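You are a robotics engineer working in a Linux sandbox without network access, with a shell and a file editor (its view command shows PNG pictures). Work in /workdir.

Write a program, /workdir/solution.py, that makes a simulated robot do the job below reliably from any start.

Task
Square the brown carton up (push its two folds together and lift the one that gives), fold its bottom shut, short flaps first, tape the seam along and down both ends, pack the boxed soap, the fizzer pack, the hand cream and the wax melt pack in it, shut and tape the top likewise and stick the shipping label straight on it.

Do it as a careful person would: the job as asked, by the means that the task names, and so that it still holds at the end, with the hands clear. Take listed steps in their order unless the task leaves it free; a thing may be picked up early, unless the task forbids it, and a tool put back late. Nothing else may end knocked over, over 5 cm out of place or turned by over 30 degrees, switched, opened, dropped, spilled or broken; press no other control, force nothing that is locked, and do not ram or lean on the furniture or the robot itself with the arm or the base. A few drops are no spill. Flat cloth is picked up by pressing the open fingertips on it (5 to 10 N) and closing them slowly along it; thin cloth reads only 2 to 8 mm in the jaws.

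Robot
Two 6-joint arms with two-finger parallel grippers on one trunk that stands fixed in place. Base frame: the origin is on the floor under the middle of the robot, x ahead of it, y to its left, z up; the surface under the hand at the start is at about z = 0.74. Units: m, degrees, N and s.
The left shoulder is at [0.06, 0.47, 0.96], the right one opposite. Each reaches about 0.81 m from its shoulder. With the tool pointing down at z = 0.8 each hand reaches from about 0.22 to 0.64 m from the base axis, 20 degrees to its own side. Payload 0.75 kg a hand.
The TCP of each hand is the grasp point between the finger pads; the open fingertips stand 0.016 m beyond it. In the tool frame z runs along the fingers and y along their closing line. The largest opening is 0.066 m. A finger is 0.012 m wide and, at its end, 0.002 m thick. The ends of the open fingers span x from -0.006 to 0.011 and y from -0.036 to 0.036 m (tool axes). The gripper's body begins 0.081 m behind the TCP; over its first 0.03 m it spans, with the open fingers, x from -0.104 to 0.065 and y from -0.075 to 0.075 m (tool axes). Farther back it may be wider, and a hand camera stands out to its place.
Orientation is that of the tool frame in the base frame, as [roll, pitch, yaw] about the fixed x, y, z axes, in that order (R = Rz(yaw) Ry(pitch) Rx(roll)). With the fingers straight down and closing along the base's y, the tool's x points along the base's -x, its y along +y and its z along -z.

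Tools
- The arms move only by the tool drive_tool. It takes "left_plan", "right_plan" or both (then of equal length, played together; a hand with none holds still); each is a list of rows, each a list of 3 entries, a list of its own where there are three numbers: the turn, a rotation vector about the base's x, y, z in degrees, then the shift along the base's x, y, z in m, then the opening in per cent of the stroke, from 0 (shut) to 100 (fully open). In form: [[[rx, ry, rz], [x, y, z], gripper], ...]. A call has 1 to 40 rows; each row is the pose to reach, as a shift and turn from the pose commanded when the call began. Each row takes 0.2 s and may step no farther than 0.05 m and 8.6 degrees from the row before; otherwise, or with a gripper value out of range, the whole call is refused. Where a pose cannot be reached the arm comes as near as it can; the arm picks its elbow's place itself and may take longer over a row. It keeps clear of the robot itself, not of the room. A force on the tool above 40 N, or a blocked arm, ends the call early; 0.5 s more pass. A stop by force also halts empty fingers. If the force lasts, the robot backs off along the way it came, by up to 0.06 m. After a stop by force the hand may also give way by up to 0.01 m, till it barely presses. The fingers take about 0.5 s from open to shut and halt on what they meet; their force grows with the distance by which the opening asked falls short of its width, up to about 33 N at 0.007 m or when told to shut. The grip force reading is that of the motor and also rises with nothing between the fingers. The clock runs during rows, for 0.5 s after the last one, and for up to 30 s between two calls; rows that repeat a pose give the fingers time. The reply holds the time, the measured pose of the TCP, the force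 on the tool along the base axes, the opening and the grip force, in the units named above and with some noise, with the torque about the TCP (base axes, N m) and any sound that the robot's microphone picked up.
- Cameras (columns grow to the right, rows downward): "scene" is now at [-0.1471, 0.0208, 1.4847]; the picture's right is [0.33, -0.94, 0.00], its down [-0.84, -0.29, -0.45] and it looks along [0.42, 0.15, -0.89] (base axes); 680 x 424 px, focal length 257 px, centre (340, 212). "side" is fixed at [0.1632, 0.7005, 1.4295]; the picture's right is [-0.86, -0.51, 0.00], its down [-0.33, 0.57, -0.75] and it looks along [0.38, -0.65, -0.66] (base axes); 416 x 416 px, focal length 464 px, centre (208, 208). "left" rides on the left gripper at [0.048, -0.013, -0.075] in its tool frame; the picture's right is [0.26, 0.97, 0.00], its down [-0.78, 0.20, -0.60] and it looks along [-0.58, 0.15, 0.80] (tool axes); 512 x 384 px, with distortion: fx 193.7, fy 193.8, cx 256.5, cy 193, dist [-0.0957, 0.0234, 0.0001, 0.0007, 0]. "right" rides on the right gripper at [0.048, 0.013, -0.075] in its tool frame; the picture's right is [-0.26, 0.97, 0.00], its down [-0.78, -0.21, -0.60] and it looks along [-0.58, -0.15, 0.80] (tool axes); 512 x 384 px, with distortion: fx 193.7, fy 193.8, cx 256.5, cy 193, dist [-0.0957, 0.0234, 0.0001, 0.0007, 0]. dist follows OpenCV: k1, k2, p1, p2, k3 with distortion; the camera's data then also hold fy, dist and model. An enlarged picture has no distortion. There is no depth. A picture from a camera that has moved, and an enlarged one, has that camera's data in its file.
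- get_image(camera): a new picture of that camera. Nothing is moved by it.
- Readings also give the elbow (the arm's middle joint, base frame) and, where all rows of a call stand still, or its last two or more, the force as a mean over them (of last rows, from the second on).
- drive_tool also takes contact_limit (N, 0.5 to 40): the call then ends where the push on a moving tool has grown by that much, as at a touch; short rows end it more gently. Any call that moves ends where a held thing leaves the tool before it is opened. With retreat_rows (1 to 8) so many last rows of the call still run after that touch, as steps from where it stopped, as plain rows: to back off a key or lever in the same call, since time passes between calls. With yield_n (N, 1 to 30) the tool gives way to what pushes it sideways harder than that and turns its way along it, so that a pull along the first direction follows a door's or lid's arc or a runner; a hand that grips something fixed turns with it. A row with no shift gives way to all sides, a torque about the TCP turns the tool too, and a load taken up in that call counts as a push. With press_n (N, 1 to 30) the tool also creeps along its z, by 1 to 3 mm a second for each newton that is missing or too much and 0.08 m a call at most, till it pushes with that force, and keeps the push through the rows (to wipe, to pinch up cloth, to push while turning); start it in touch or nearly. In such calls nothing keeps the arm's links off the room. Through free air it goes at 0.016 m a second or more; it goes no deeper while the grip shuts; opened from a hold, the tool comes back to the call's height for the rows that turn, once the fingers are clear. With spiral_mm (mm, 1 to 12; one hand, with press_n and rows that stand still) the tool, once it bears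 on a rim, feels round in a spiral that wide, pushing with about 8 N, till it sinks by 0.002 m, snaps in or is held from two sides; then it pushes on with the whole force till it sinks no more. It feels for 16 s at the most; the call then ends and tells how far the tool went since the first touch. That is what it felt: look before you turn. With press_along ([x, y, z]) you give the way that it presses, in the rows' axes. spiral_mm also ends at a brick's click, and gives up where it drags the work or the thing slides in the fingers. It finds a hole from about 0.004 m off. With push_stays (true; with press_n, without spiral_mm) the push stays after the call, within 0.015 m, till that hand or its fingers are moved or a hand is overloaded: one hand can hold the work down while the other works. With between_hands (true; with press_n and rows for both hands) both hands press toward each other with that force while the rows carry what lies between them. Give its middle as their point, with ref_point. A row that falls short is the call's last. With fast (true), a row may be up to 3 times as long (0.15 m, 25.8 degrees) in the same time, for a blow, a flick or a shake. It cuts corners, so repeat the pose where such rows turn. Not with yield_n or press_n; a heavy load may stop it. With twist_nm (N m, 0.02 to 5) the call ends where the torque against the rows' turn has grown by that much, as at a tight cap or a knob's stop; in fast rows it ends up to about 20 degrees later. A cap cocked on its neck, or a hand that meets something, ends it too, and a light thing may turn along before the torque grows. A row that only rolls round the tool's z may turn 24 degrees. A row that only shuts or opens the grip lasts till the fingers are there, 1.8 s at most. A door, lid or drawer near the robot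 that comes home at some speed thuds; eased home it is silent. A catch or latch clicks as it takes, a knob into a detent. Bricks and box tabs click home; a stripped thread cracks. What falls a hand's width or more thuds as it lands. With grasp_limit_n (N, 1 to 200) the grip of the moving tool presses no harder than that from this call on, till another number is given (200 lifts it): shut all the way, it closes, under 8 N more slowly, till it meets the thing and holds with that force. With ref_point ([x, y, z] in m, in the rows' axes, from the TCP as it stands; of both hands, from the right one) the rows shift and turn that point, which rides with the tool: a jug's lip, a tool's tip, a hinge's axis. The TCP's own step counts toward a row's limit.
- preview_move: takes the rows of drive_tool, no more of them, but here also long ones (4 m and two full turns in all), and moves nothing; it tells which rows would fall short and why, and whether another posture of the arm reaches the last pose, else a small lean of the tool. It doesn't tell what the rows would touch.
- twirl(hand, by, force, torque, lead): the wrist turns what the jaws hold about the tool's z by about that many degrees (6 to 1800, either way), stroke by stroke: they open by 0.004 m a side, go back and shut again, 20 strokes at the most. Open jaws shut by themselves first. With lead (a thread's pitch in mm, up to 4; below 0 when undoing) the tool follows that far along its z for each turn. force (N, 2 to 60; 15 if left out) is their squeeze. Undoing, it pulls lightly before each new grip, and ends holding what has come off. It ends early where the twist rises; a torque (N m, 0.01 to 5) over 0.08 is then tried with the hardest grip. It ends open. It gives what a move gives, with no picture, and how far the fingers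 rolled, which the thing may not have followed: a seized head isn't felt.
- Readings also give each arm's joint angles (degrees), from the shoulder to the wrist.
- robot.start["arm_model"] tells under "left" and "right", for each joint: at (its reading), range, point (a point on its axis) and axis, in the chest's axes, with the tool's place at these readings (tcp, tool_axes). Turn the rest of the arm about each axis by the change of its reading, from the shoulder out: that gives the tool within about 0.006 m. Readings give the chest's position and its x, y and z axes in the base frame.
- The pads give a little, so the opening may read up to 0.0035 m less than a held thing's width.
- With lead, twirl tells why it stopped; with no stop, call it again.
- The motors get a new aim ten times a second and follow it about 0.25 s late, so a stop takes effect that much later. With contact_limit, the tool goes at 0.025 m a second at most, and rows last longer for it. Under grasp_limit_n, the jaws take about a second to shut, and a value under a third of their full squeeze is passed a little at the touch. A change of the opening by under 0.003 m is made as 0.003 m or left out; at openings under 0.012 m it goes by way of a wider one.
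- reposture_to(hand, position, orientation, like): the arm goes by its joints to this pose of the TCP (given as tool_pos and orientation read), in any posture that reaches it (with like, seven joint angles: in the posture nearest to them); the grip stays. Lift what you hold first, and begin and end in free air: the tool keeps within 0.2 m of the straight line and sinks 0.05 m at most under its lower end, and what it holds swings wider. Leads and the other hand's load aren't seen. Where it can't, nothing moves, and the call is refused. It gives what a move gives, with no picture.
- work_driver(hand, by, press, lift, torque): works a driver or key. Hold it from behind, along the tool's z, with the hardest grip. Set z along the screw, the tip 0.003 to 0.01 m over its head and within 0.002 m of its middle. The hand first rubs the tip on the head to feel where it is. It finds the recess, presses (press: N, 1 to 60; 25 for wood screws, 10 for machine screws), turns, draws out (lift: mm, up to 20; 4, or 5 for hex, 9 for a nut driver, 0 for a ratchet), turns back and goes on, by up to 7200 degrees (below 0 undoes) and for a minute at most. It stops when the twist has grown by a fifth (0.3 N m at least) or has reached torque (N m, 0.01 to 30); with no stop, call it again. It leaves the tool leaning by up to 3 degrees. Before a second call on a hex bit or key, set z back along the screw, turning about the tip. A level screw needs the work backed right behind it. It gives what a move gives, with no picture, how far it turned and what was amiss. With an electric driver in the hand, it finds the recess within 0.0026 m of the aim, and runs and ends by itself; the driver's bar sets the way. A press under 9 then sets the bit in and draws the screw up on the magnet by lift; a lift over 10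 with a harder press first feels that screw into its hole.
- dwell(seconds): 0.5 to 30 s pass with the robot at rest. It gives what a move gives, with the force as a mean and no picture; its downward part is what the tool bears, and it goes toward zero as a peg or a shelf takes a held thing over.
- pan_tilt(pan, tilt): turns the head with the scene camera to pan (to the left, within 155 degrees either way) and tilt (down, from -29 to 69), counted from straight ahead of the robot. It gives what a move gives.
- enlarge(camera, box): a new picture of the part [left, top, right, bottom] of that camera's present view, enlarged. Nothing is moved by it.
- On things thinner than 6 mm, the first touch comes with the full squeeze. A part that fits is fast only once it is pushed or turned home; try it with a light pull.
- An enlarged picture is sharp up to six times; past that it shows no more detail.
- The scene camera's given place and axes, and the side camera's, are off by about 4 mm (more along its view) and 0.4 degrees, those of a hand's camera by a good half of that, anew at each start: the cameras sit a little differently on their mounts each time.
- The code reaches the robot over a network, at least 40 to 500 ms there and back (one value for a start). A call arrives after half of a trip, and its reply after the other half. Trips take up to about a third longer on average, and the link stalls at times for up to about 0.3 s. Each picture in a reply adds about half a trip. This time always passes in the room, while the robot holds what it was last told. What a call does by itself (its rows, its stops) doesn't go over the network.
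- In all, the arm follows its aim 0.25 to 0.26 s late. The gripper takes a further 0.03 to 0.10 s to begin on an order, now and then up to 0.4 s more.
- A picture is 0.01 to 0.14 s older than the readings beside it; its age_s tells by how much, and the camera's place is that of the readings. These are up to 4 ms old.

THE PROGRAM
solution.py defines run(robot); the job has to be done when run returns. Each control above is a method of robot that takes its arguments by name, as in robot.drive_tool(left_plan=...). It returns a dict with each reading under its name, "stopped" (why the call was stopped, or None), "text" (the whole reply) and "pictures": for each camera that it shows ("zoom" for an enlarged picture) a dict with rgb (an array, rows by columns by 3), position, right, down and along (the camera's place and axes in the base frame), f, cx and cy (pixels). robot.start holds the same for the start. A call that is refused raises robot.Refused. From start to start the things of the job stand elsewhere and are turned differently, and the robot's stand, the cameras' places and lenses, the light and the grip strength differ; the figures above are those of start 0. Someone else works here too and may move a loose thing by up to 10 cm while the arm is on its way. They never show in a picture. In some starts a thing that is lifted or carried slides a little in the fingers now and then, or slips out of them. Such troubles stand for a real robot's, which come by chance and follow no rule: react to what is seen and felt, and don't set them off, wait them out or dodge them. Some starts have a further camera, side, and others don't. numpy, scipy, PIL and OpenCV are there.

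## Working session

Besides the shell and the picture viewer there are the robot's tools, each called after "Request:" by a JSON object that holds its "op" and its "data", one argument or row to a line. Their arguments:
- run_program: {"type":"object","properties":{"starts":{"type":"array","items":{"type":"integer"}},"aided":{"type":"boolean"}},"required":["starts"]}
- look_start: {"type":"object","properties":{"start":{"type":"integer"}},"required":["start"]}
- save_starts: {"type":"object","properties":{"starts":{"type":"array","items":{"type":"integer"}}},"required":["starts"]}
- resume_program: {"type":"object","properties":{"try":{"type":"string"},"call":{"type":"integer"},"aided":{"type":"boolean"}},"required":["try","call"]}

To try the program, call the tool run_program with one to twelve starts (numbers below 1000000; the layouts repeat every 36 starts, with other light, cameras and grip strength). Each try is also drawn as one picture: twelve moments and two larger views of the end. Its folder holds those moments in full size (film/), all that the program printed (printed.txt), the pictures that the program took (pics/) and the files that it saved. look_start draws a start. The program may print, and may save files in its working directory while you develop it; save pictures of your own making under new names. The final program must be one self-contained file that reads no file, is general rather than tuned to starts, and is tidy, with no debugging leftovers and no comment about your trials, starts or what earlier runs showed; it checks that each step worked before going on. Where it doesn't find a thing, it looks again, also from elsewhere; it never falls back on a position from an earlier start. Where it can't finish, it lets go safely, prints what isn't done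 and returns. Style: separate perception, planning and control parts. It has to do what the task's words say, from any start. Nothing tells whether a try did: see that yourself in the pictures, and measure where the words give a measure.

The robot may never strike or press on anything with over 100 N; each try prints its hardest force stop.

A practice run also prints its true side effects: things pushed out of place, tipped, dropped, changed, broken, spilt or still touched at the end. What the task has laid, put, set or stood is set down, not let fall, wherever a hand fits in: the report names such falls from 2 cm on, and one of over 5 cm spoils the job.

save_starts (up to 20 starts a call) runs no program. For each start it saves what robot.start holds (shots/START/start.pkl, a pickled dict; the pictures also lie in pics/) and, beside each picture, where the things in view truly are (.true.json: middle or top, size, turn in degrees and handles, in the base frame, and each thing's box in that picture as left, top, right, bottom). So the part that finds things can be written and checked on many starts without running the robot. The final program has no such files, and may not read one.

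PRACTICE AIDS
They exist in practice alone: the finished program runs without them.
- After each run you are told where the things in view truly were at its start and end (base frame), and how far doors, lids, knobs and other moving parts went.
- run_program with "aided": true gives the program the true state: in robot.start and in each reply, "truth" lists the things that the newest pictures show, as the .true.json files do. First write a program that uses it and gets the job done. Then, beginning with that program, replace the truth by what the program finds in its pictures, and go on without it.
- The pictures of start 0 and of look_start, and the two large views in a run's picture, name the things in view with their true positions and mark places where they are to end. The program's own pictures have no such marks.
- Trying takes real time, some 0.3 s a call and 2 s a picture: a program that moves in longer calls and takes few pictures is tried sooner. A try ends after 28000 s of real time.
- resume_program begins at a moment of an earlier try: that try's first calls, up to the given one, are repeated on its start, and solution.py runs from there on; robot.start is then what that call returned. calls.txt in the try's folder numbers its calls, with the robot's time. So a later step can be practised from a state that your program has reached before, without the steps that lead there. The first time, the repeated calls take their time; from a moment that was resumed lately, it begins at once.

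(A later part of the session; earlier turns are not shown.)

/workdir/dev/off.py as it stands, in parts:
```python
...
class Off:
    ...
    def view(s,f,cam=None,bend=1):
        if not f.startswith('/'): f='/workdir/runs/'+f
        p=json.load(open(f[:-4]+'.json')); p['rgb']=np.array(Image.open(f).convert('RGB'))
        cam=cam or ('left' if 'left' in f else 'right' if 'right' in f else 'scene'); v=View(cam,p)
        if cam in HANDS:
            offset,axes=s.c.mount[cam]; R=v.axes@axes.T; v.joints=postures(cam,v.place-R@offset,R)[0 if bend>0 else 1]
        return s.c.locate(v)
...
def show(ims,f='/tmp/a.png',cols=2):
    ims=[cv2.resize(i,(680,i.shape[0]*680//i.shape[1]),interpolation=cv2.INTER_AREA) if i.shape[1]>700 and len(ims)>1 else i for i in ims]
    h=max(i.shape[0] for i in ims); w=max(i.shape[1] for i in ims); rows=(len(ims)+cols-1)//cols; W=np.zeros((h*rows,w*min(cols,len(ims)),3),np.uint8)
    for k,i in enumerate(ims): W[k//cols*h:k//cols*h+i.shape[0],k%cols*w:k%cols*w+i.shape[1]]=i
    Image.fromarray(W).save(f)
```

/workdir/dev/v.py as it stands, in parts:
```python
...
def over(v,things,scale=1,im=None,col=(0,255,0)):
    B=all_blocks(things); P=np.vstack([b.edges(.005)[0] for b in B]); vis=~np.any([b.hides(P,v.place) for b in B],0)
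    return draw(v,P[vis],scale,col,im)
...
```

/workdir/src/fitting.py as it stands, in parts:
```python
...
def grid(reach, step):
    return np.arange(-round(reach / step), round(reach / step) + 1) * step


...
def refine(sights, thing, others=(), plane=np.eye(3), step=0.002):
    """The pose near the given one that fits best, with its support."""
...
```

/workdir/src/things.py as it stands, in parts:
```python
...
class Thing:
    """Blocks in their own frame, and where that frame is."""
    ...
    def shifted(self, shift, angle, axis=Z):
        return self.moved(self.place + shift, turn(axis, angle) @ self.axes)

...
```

```bash
cd /workdir && W=200 dev/t 101_start13 147 182 | cut -d'|' -f1; grep -h -E 'roll offset' runs/101_*/dev.log | tr '\n' ' '; sed -n '/^\[147\]/,/^\[160\]/p' runs/101_start13/dev.log | cut -c1-150 | head -20; dev/p <<'E'
R='101_start13'
from finding import *
ims=[]
for n in (154,175):
    s=sg(R,n); g=s.things['gun']; ray=g.place-s.view.place
    F=[refine([s],Thing(ROLL,g.place,g.axes).shifted(ray*r/ray[2],0)) for r in grid(.009,.0015)]
    print([round(f[1],2) for f in F]); b=max(F,key=lambda f:f[1])[0]
    ims+= [over(s.view,[g]),over(s.view,[b])]
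show(ims,cols=2)
E
```

```text
[147] L p[343.0,601.0,1093.2] lag[1.5,1.7,1.3] push[0,0,0] F[2,-1,-1] w0 
[148] R p[605.0,-26.3,842.8] lag[1.3,0.3,-0.8] push[0,0,0] F[-5,-6,2] w50 
[152] R p[343.9,-602.0,1096.8] lag[0.6,-0.7,-2.3] push[0,0,0] F[3,0,2] w50 
[157] R p[600.6,-25.4,822.2] lag[-0.7,1.2,-1.8] push[0,0,0] F[-4,-7,2] w50 
[158] R p[599.9,-24.0,820.9] lag[0.1,-0.2,-0.5] push[0,0,0] F[-3,-4,2] w50 
[159] R p[600.5,-22.7,811.3] lag[-0.5,-1.5,-0.9] push[0,0,-4] F[-4,-4,8] w50 
[160] R p[600.7,-21.5,811.2] lag[-0.8,-2.7,-0.8] push[0,0,-3] F[-3,-3,5] w0 
[161] L p[341.4,601.8,1096.0] lag[0.5,0.0,0.0] push[0,0,0] F[0,1,-1] w13 
[162] R p[600.4,-20.9,811.5] lag[0.3,-0.4,-0.3] push[0,0,0] F[-2,-2,0] w13 
[163] L p[333.8,597.7,1143.7] lag[0.2,0.5,1.5] push[0,0,0] F[-2,-2,-3] w13 
[164] R p[559.4,-30.9,917.0] lag[2.4,-0.2,4.0] push[0,0,0] F[0,0,-3] w13 
[165] L p[343.8,602.6,1092.1] lag[0.7,0.1,2.4] push[0,0,0] F[0,0,1] w13 
[166] R p[343.3,-600.4,1096.0] lag[1.2,-2.3,-1.5] push[0,0,0] F[3,0,2] w13 
[171] R p[624.4,-19.5,847.2] lag[0.4,-0.2,-4.7] push[0,0,0] F[-7,-4,2] w49 
[172] R p[625.5,-19.2,841.1] lag[-0.7,-0.6,1.4] push[0,0,0] F[-8,-7,1] w49 
[176] R p[623.8,-19.7,823.4] lag[-0.8,1.7,2.1] push[0,0,0] F[2,2,1] w49 
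[177] R p[623.0,-16.5,823.8] lag[-0.0,-1.5,1.7] push[0,0,0] F[-3,-2,1] w49 
[178] R p[621.6,-19.4,818.8] lag[1.4,1.4,6.7] push[0,0,0] F[4,3,0] w49 
[179] R p[623.2,-16.1,830.3] lag[-0.2,-1.9,-4.8] push[0,0,0] F[-2,-2,1] w49 
[180] R p[621.0,-16.6,812.5] lag[2.0,-1.3,2.9] push[0,0,-4] F[0,0,3] w49 
[181] R p[621.5,-17.0,812.4] lag[1.5,-1.0,3.0] push[0,0,-3] F[-1,-1,4] w27 
[182] R p[621.5,-17.0,812.4] lag[1.5,-1.0,3.0] push[0,0,-3] F[-1,-1,4] w27 
[148] roll offset [0.815 1.068 3.   ] [423] roll offset [0.677 0.462 3.   ] [154] roll offset [-6.035  2.287 -1.5  ] [175] roll offset [-1.822  1.814  3.   ] [164] roll offset [-1.344 -0.592  1.5  ] [457] roll offset [-1.561 -0.497  1.5  ] [180] roll offset [-4.183  1.269  3.   ] [513] roll offset [-3.972  0.508  3.   ] [147]   plan drag the tape gun 13 
[150]   fit [0.65] None
[151]   fit [] None
[153]   fit [1.03 0.16] (0.612,-0.025,0.769 y-91.9)
[153]  seek gun (0.612,-0.025,0.769 y-91.9) | true 
[153]  track gun 1 (0.612,-0.025,0.769 y-91.9) | true 
[154]   fit [0.77 0.77 0.77] (0.606,-0.023,0.768 y-80.1)
[154] roll offset [-6.035  2.287 -1.5  ]
[160] TROUBLE Traceback (most recent call last):
[0.77, 0.77, 0.77, 0.77, 0.77, 0.77, 0.77, 0.77, 0.77, 0.77, 0.77, 0.77, 0.77]
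[0.35, 0.34, 0.36, 0.37, 0.46, 0.55, 0.73, 0.8, 0.85, 0.61, 0.55, 0.5, 0.47]
```

View /tmp/a.png

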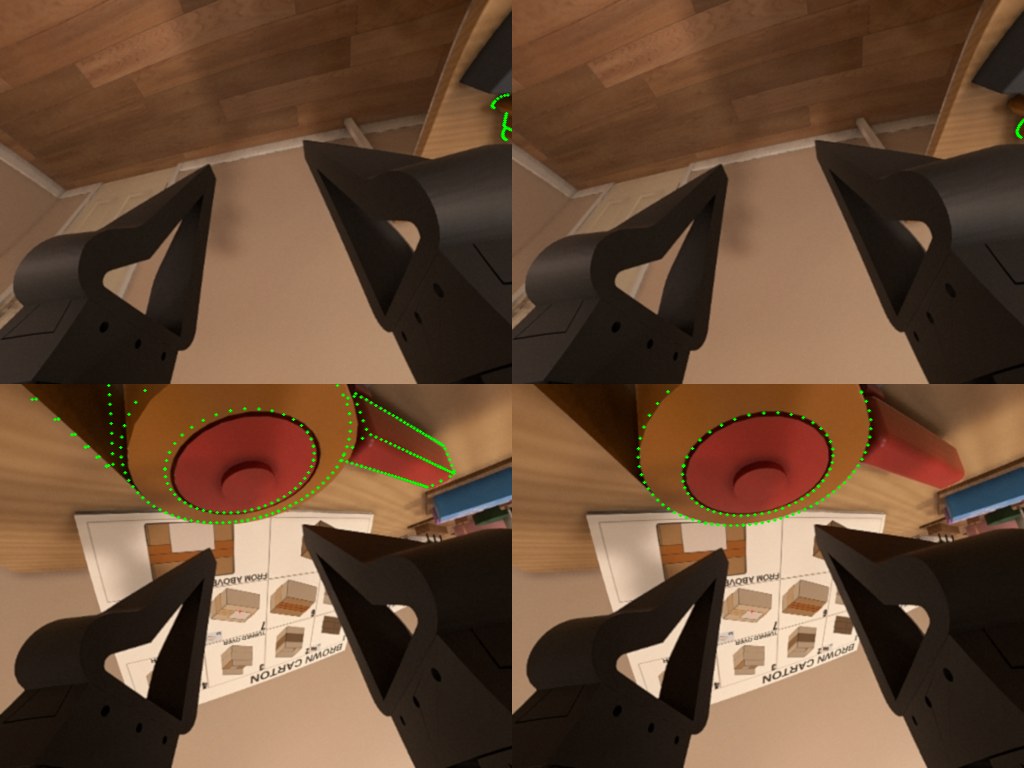

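```bash
cd /workdir; wc -l src/*.py; cat src/worker.py
```

```text
   214 src/control.py
   169 src/finding.py
   216 src/fitting.py
   143 src/geometry.py
   584 src/job.py
   394 src/planning.py
   332 src/routes.py
   244 src/things.py
   207 src/vision.py
   297 src/worker.py
  2800 total
from finding import *
from planning import *
import contextlib

# ======================================================================
# Control: looking, moving about and moving things
# ======================================================================

SURVEY_POSTURES = np.array([[13.0, 11, 112, 76, 47, -120], [10, 18, 106, 63, 56, -133], [4, -6, 115, 42, 63, -139],
                            [67, 48, 54, -86, 79, -131], [75, 53, 56, -93, 87, -12], [64, 37, 57, -61, 62, 132],
                            [10, -38, 140, 41, 49, 38], [-7, 23, 107, 81, 87, 49]])
SURVEY_PATCHES = np.array([[0.8, 0.0, 0.88], [0.58, 0.3, 0.76], [0.4, -0.24, 0.79], [0.35, 0.05, 0.74],
                           [0.6, -0.02, 0.76], [0.6, 0.6, 0.79]])
OTHER = {"left": "right", "right": "left"}


def gap(first, second):
    """How far two poses of a thing are apart, counting a degree as 2 mm; a plain box is the same after half a turn."""
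    turns = [np.eye(3)] + [turn(axis, 180) for axis in np.eye(3) if len(first.parts) == 1]
    return norm(first.place - second.place) + 0.002 * min(norm(rotvec(first.axes @ G @ second.axes.T)) for G in turns)


def cocked(thing, pivot, play):
    """A thing turned about a point by a rotation vector in its own axes."""
    G = turn(thing.axes @ play)
    return thing.moved(pivot + G @ (thing.place - pivot), G @ thing.axes)


def checked(plan, what, least=-0.008):
    """The option of a plan (option, margin), if there is room for it."""
    option, room = plan
    if option is None or room < least:
        raise Failure(f"there is no room to {what}")
    return option


class Worker:
    """The robot with what it knows of the bench."""

    def __init__(self, robot):
        self.robot = robot
        self.arms = Arms(robot)
        self.cameras = Cameras(robot, self.arms)
        self.bench, self.things, self.cast, self.packed = None, {}, {}, set()
        self.held = dict.fromkeys(HANDS)  # name, and the thing in tool axes
        self.taken = dict.fromkeys(HANDS)  # the thing as it lay, and the waypoint at which it was gripped

    # ---- looking

    def arm(self, hand):
        blocks = arm_blocks(hand, self.arms.joints(hand), self.arms.width(hand))
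        return blocks + (self.carried(hand).blocks() if self.held[hand] else [])

    def carried(self, hand):
        (p, R), thing = self.arms.pose(hand), self.held[hand][1]
        return thing.moved(p + R @ thing.place, R @ thing.axes)

    def sight(self, view):
        screens = [block for hand in HANDS if hand != view.camera
                   for block in arm_blocks(hand, self.arms.joints(hand), self.arms.width(hand))]
        return Sight(view, self.cast[view.camera], screens + [ROBOT_PLATE])

    def look(self, point, width):
        return self.sight(self.cameras.close_up(np.asarray(point, float), width))

    def glance(self, hand):
        return self.sight(self.cameras.take(hand))

    def look_from(self, hand, point, facing):
        """Take a hand to where its camera sees a point, from the side of a direction if it can."""
        self.go(hand, checked(plan_view(hand, point, facing, self.obstacles(hand)), "look from nearby", 0.005), hold=2)
        return self.glance(hand)

    def round_about(self, *left_out):
        return all_blocks(thing for name, thing in self.things.items() if name not in left_out + ("unknown",))

    def calibrate(self):
        """Look at the bench from all round, and learn from that where the hands and cameras truly are."""
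        self.arms.reply = self.robot.pan_tilt(pan=5, tilt=50)
        self.arms.travel(left=[PARK], right=[PARK])
        self.cameras.take("scene")
        views = [self.cameras.close_up(point, 0.45) for point in SURVEY_PATCHES]
        for hand in HANDS:
            for posture in SURVEY_POSTURES:
                self.arms.travel(**{hand: [posture]}, hold=2)
                views.append(self.cameras.take(hand))
            self.arms.travel(**{hand: [PARK]})
        support = calibrate(self.cameras, views)
        for hand in HANDS:
            self.arms.adopt(hand)
        for camera in self.cameras.error:
            own = [view.camera == camera for view in views]
            if support[own].sum() < 20:
                raise Failure(f"the {camera} camera saw too little to be calibrated")
            self.cast[camera] = bench_shade(list(itertools.compress(views, own)))

    def seek(self, name, finder, point, width, hands=()):
        """Find a thing round a point; failing that in a wider view with the arms away, then from the hands."""
        def as_it_is():
            return [self.look(point, width)] + [self.glance(hand) for hand in hands]

        def with_arms_away():
            self.park(*HANDS)
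            return [self.look(point, 2 * width)]

        def from_hand(hand):
            return [self.look_from(hand, np.asarray(point, float), unit(on_table(shoulder(hand)) - on_table(point)))]

        near = "left" if point[1] > 0 else "right"
        for looking in (as_it_is, with_arms_away, lambda: from_hand(near), lambda: from_hand(OTHER[near])):
            thing = finder(looking(), self.round_about(name))
            if thing is not None:
                self.things[name] = thing
                return thing
        raise Failure(f"the {name} is not to be seen")

    def track(self, name, *hands):
        """Bring a resting thing's pose up to date, also through the cameras of hands; tells how far it was off."""
        thing, others = self.things[name], self.round_about(name)
        sights = [self.look(thing.place, 0.62 if name in ("carton", "gun") else 0.3)] + [self.glance(hand) for hand in hands]
        if name == "carton":
            found = find_carton(sights, others, [thing])
        else:
            fit = fit_gun(sights, thing, others) if name == "gun" else search(sights, thing, 0.012, 8, others)
            found = best_fit([fit], THING_SEEN + 0.1)
        self.things[name] = found or self.find_again(name)
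        return gap(thing, self.things[name])

    def inspect_carton(self, *guesses, shears=(), walls=(), angles=(), hands=()):
        """Find the carton in one of the guessed states, and measure its shear and the upper flaps of some walls."""
        def finder(sights, others):
            carton = find_carton(sights, others, guesses, shears)
            if carton is None or not walls:
                return carton
            return refine(sights, fit_flaps(sights, carton, others, walls, angles), others)[0]

        return self.seek("carton", finder, guesses[0].place, 0.62, hands)

    def review(self):
        """Make sure that the loose things still lie where they were."""
        sights = [self.look((0.56, 0.1, TABLE), 1.0)]
        for name in [name for name in ("gun", *PACKS) if name in self.things and name not in self.packed]:
            match = Match(sights, self.things[name], self.round_about(name))
            if match.colour_count > 40 and match.colour_support()[0] < 0.6:
                self.track(name)

    def find_again(self, name):
        last = self.things[name]
        if name == "carton":
            return self.inspect_carton(last)
        if name in PACKS:
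            return self.seek(name, lambda sights, others: find_pack(name, sights, others, self.bench.floor_at, PACK_ATTITUDES), last.place, 0.5)
        return self.seek(name, {"gun": find_gun, "label": find_label}[name], last.place, 0.6)

    def check_hold(self, hand, sight, plays=(), lasting=False):
        """Fit the pose of what a hand holds, which may have slid between the pads; tells how far it was off.

        plays are rotation vectors, in its own axes, by which it may also be cocked, for the moment or lastingly.
        """
        (name, before), (p, R), others, fits = self.held[hand], self.arms.pose(hand), self.round_about(), []
        pads = R[:, [2, 0, 1]]
        if name == "label":
            fits.append(fit_held_label(sight, self.carried(hand), p, pads))
        for play in plays:
            thing, support = search([sight], cocked(self.carried(hand), p, play), 0.02, 30, others, pads, 2)
            fits.append(refine_freely([sight], thing, others, pads) if lasting else (cocked(thing, p, -play), support))
        found = best_fit(fits, 0.4)
        if found is None:
            raise Failure(f"the {name} is not seen in the {hand} hand")
        self.held[hand] = name, in_hand(found, p, R)
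        return gap(before, self.held[hand][1])

    # ---- moving

    def obstacles(self, hand):
        return (self.bench.solids() if self.bench else [ROBOT_PLATE]) + self.arm(OTHER[hand])

    def ensure(self, done):
        if not done:
            reply = self.arms.reply
            reason = reply["stopped"] or "; ".join(line for line in reply["text"].split("\n") if "out of reach" in line)
            raise (Slipped if "left the tool" in reason else Failure)("a move ended early: " + reason)

    def go(self, hand, goal, bend=1, hold=1):
        """Take a hand through free air to a waypoint or a posture."""
        opening = self.arms.grip[hand]
        if not isinstance(goal, np.ndarray):
            goal, opening = posture_for(hand, goal, bend), opening if goal[2] is None else goal[2]
        if np.abs(goal - self.arms.aim[hand]).max() > 0.5 or opening != self.arms.grip[hand]:
            load = skin_of(self.held[hand][1].blocks(), 0.025) if self.held[hand] else None
            way, _ = plan_transit(hand, self.arms.aim[hand], goal, opening, self.obstacles(hand), load)
            self.ensure(self.arms.travel(**{hand: way[:-1] + [(*forward(hand, goal), opening)]}, hold=hold, bend=np.sign(goal[4])))

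    def go_both(self, row, bends=None):
        for hand in HANDS:
            self.go(hand, row[hand], bends[hand] if bends else 1)

    def park(self, *hands):
        for hand in hands:
            self.go(hand, PARK)

    def move(self, hand, waypoints, **options):
        self.ensure(self.arms.move(**{hand: waypoints}, **options))

    def move_both(self, rows, **options):
        self.ensure(self.arms.move(**route_of(rows), **options))

    def settle(self, *hands, **options):
        self.arms.settle(*hands, **options)
        self.ensure(not self.arms.reply["stopped"])

    def withdraw(self, hand, shift):
        """End any push, then shift a hand."""
        p, R = self.arms.aimed(hand)
        self.move(hand, [(p, R, None, 0 * Z), (p + shift, R)], step=0.015)

    def lag(self, hand):
        return self.arms.aimed(hand)[0] - self.arms.pose(hand)[0]

    def wait(self, seconds):
        self.arms.reply = self.robot.dwell(seconds=seconds)

    def pick_up(self, hand, name, held, grasp):
        self.held[hand], self.taken[hand] = (name, held), (self.things.pop(name), grasp)

    def give_up(self, hand, thing):
        self.things[self.held[hand][0]], self.held[hand] = thing, None
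        self.arms.load[hand], self.arms.point[hand] = (0.0, np.zeros(3)), np.zeros(3)

    def set_down(self, hand, waypoint):
        """Lower what a hand holds to a waypoint, and on till it touches."""
        for depth in np.arange(0, 0.031, 0.005):
            self.move(hand, [(waypoint[0] - depth * Z, waypoint[1], None, -5 * Z)], step=0.005, hold=2)
            self.robot.say("set down", depth, self.lag(hand))
            if self.lag(hand)[2] < 0.002:
                break
        self.move(hand, [(waypoint[0] - (depth + self.lag(hand)[2]) * Z, waypoint[1], None, -Z)], hold=0)

    def put_back(self, hand):
        """Set a held thing down where it was taken."""
        thing, grasp = self.taken[hand]
        opening, grasp = grasp[2], raised(grasp, 0 * Z, 0)
        self.go(hand, raised(grasp, 0.16 * Z + 0.04 * unit(on_table(shoulder(hand)) - on_table(grasp[0]))))
        self.move(hand, [raised(grasp, 0.02 * Z)], step=0.008)
        self.move(hand, [(*grasp[:3], -4 * Z)], step=0.004, hold=2)
        self.give_up(hand, thing)
        self.move(hand, [raised(grasp, 0 * Z, opening)], hold=3)
        self.withdraw(hand, 0.06 * Z)

    def back_off(self):
        """After a trouble: take the hands away from whatever they touch, and put back what they hold."""
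        for hand in HANDS:
            self.arms.adopt(hand)
            if self.held[hand] and self.held[hand][0] != "label" and self.arms.width(hand) < 0.01:
                self.give_up(hand, self.taken[hand][0].moved(np.r_[self.carried(hand).place[:2], self.taken[hand][0].place[2]]))
            opening = self.arms.grip[hand] if self.held[hand] else max(self.arms.grip[hand], 20)
            self.arms.move(**{hand: [(None, None, opening)]}, hold=3)
        for hand in HANDS:
            p, R = self.arms.aimed(hand)
            back = 0 * Z if self.held[hand] else -0.05 * R[:, 2]
            with contextlib.suppress(Failure):
                self.move(hand, [(p + back, R), (p + back + np.clip(1.0 - p[2], 0, 0.08) * Z, R)], step=0.01)
        for hand in sorted(HANDS, key=lambda hand: self.held[hand] is not None):
            if self.held[hand] and self.held[hand][0] != "label":
                self.put_back(hand)
            self.park(hand)

    def approach(self, name, hovering, *cameras):
        """Take hands to the row hovering(thing) beside a thing, again if the thing has been moved meanwhile."""
        for _ in range(4):
            row = hovering(self.things[name])
            for hand in row:
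                self.go(hand, row[hand])
            self.settle(*row, tolerance=0.003)
            if self.track(name, *cameras) < 0.012:
                return self.things[name]
        raise Failure(f"the {name} does not stay in its place")

    def pull(self, pressing, start, goal, force):
        """Press the hands of the row pressing(pose, height, push) on a thing and move it over the table.

        The hands are aimed at the height where they feel the thing, and as far ahead as they lag.
        """
        shifts = dict.fromkeys(pressing(start, 0, 0 * Z), 0 * Z)
        for parts in ((0,), (0,), np.linspace(0.15, 0.6, 4), (0.75, 0.9), (1,)):
            self.move_both([{hand: (waypoint[0] + shifts[hand], *waypoint[1:]) for hand, waypoint in pressing(pose, 0, push).items()}
                            for pose, push in dragged(start, goal, force, parts)], step=0.008, swing=3, hold=2)
            shifts = {hand: np.r_[self.lag(hand)[:2] * (parts[0] > 0), shift[2] - self.lag(hand)[2]] for hand, shift in shifts.items()}

    def drag(self, name, pressing, goal, force, *cameras):
        """Press on top of a thing with the row pressing(pose, height, push) and drag it to a goal."""
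        start = self.approach(name, lambda thing: pressing(thing, 0.04, 0 * Z), *cameras)
        self.move_both([pressing(start, 0.01, 0 * Z)], step=0.01, hold=0)
        self.pull(pressing, start, goal, force)
        self.move_both([pressing(goal, 0.002, 0 * Z), pressing(goal, 0.045, 0 * Z)], step=0.012)
        self.things[name] = goal
        self.track(name, *cameras)
```

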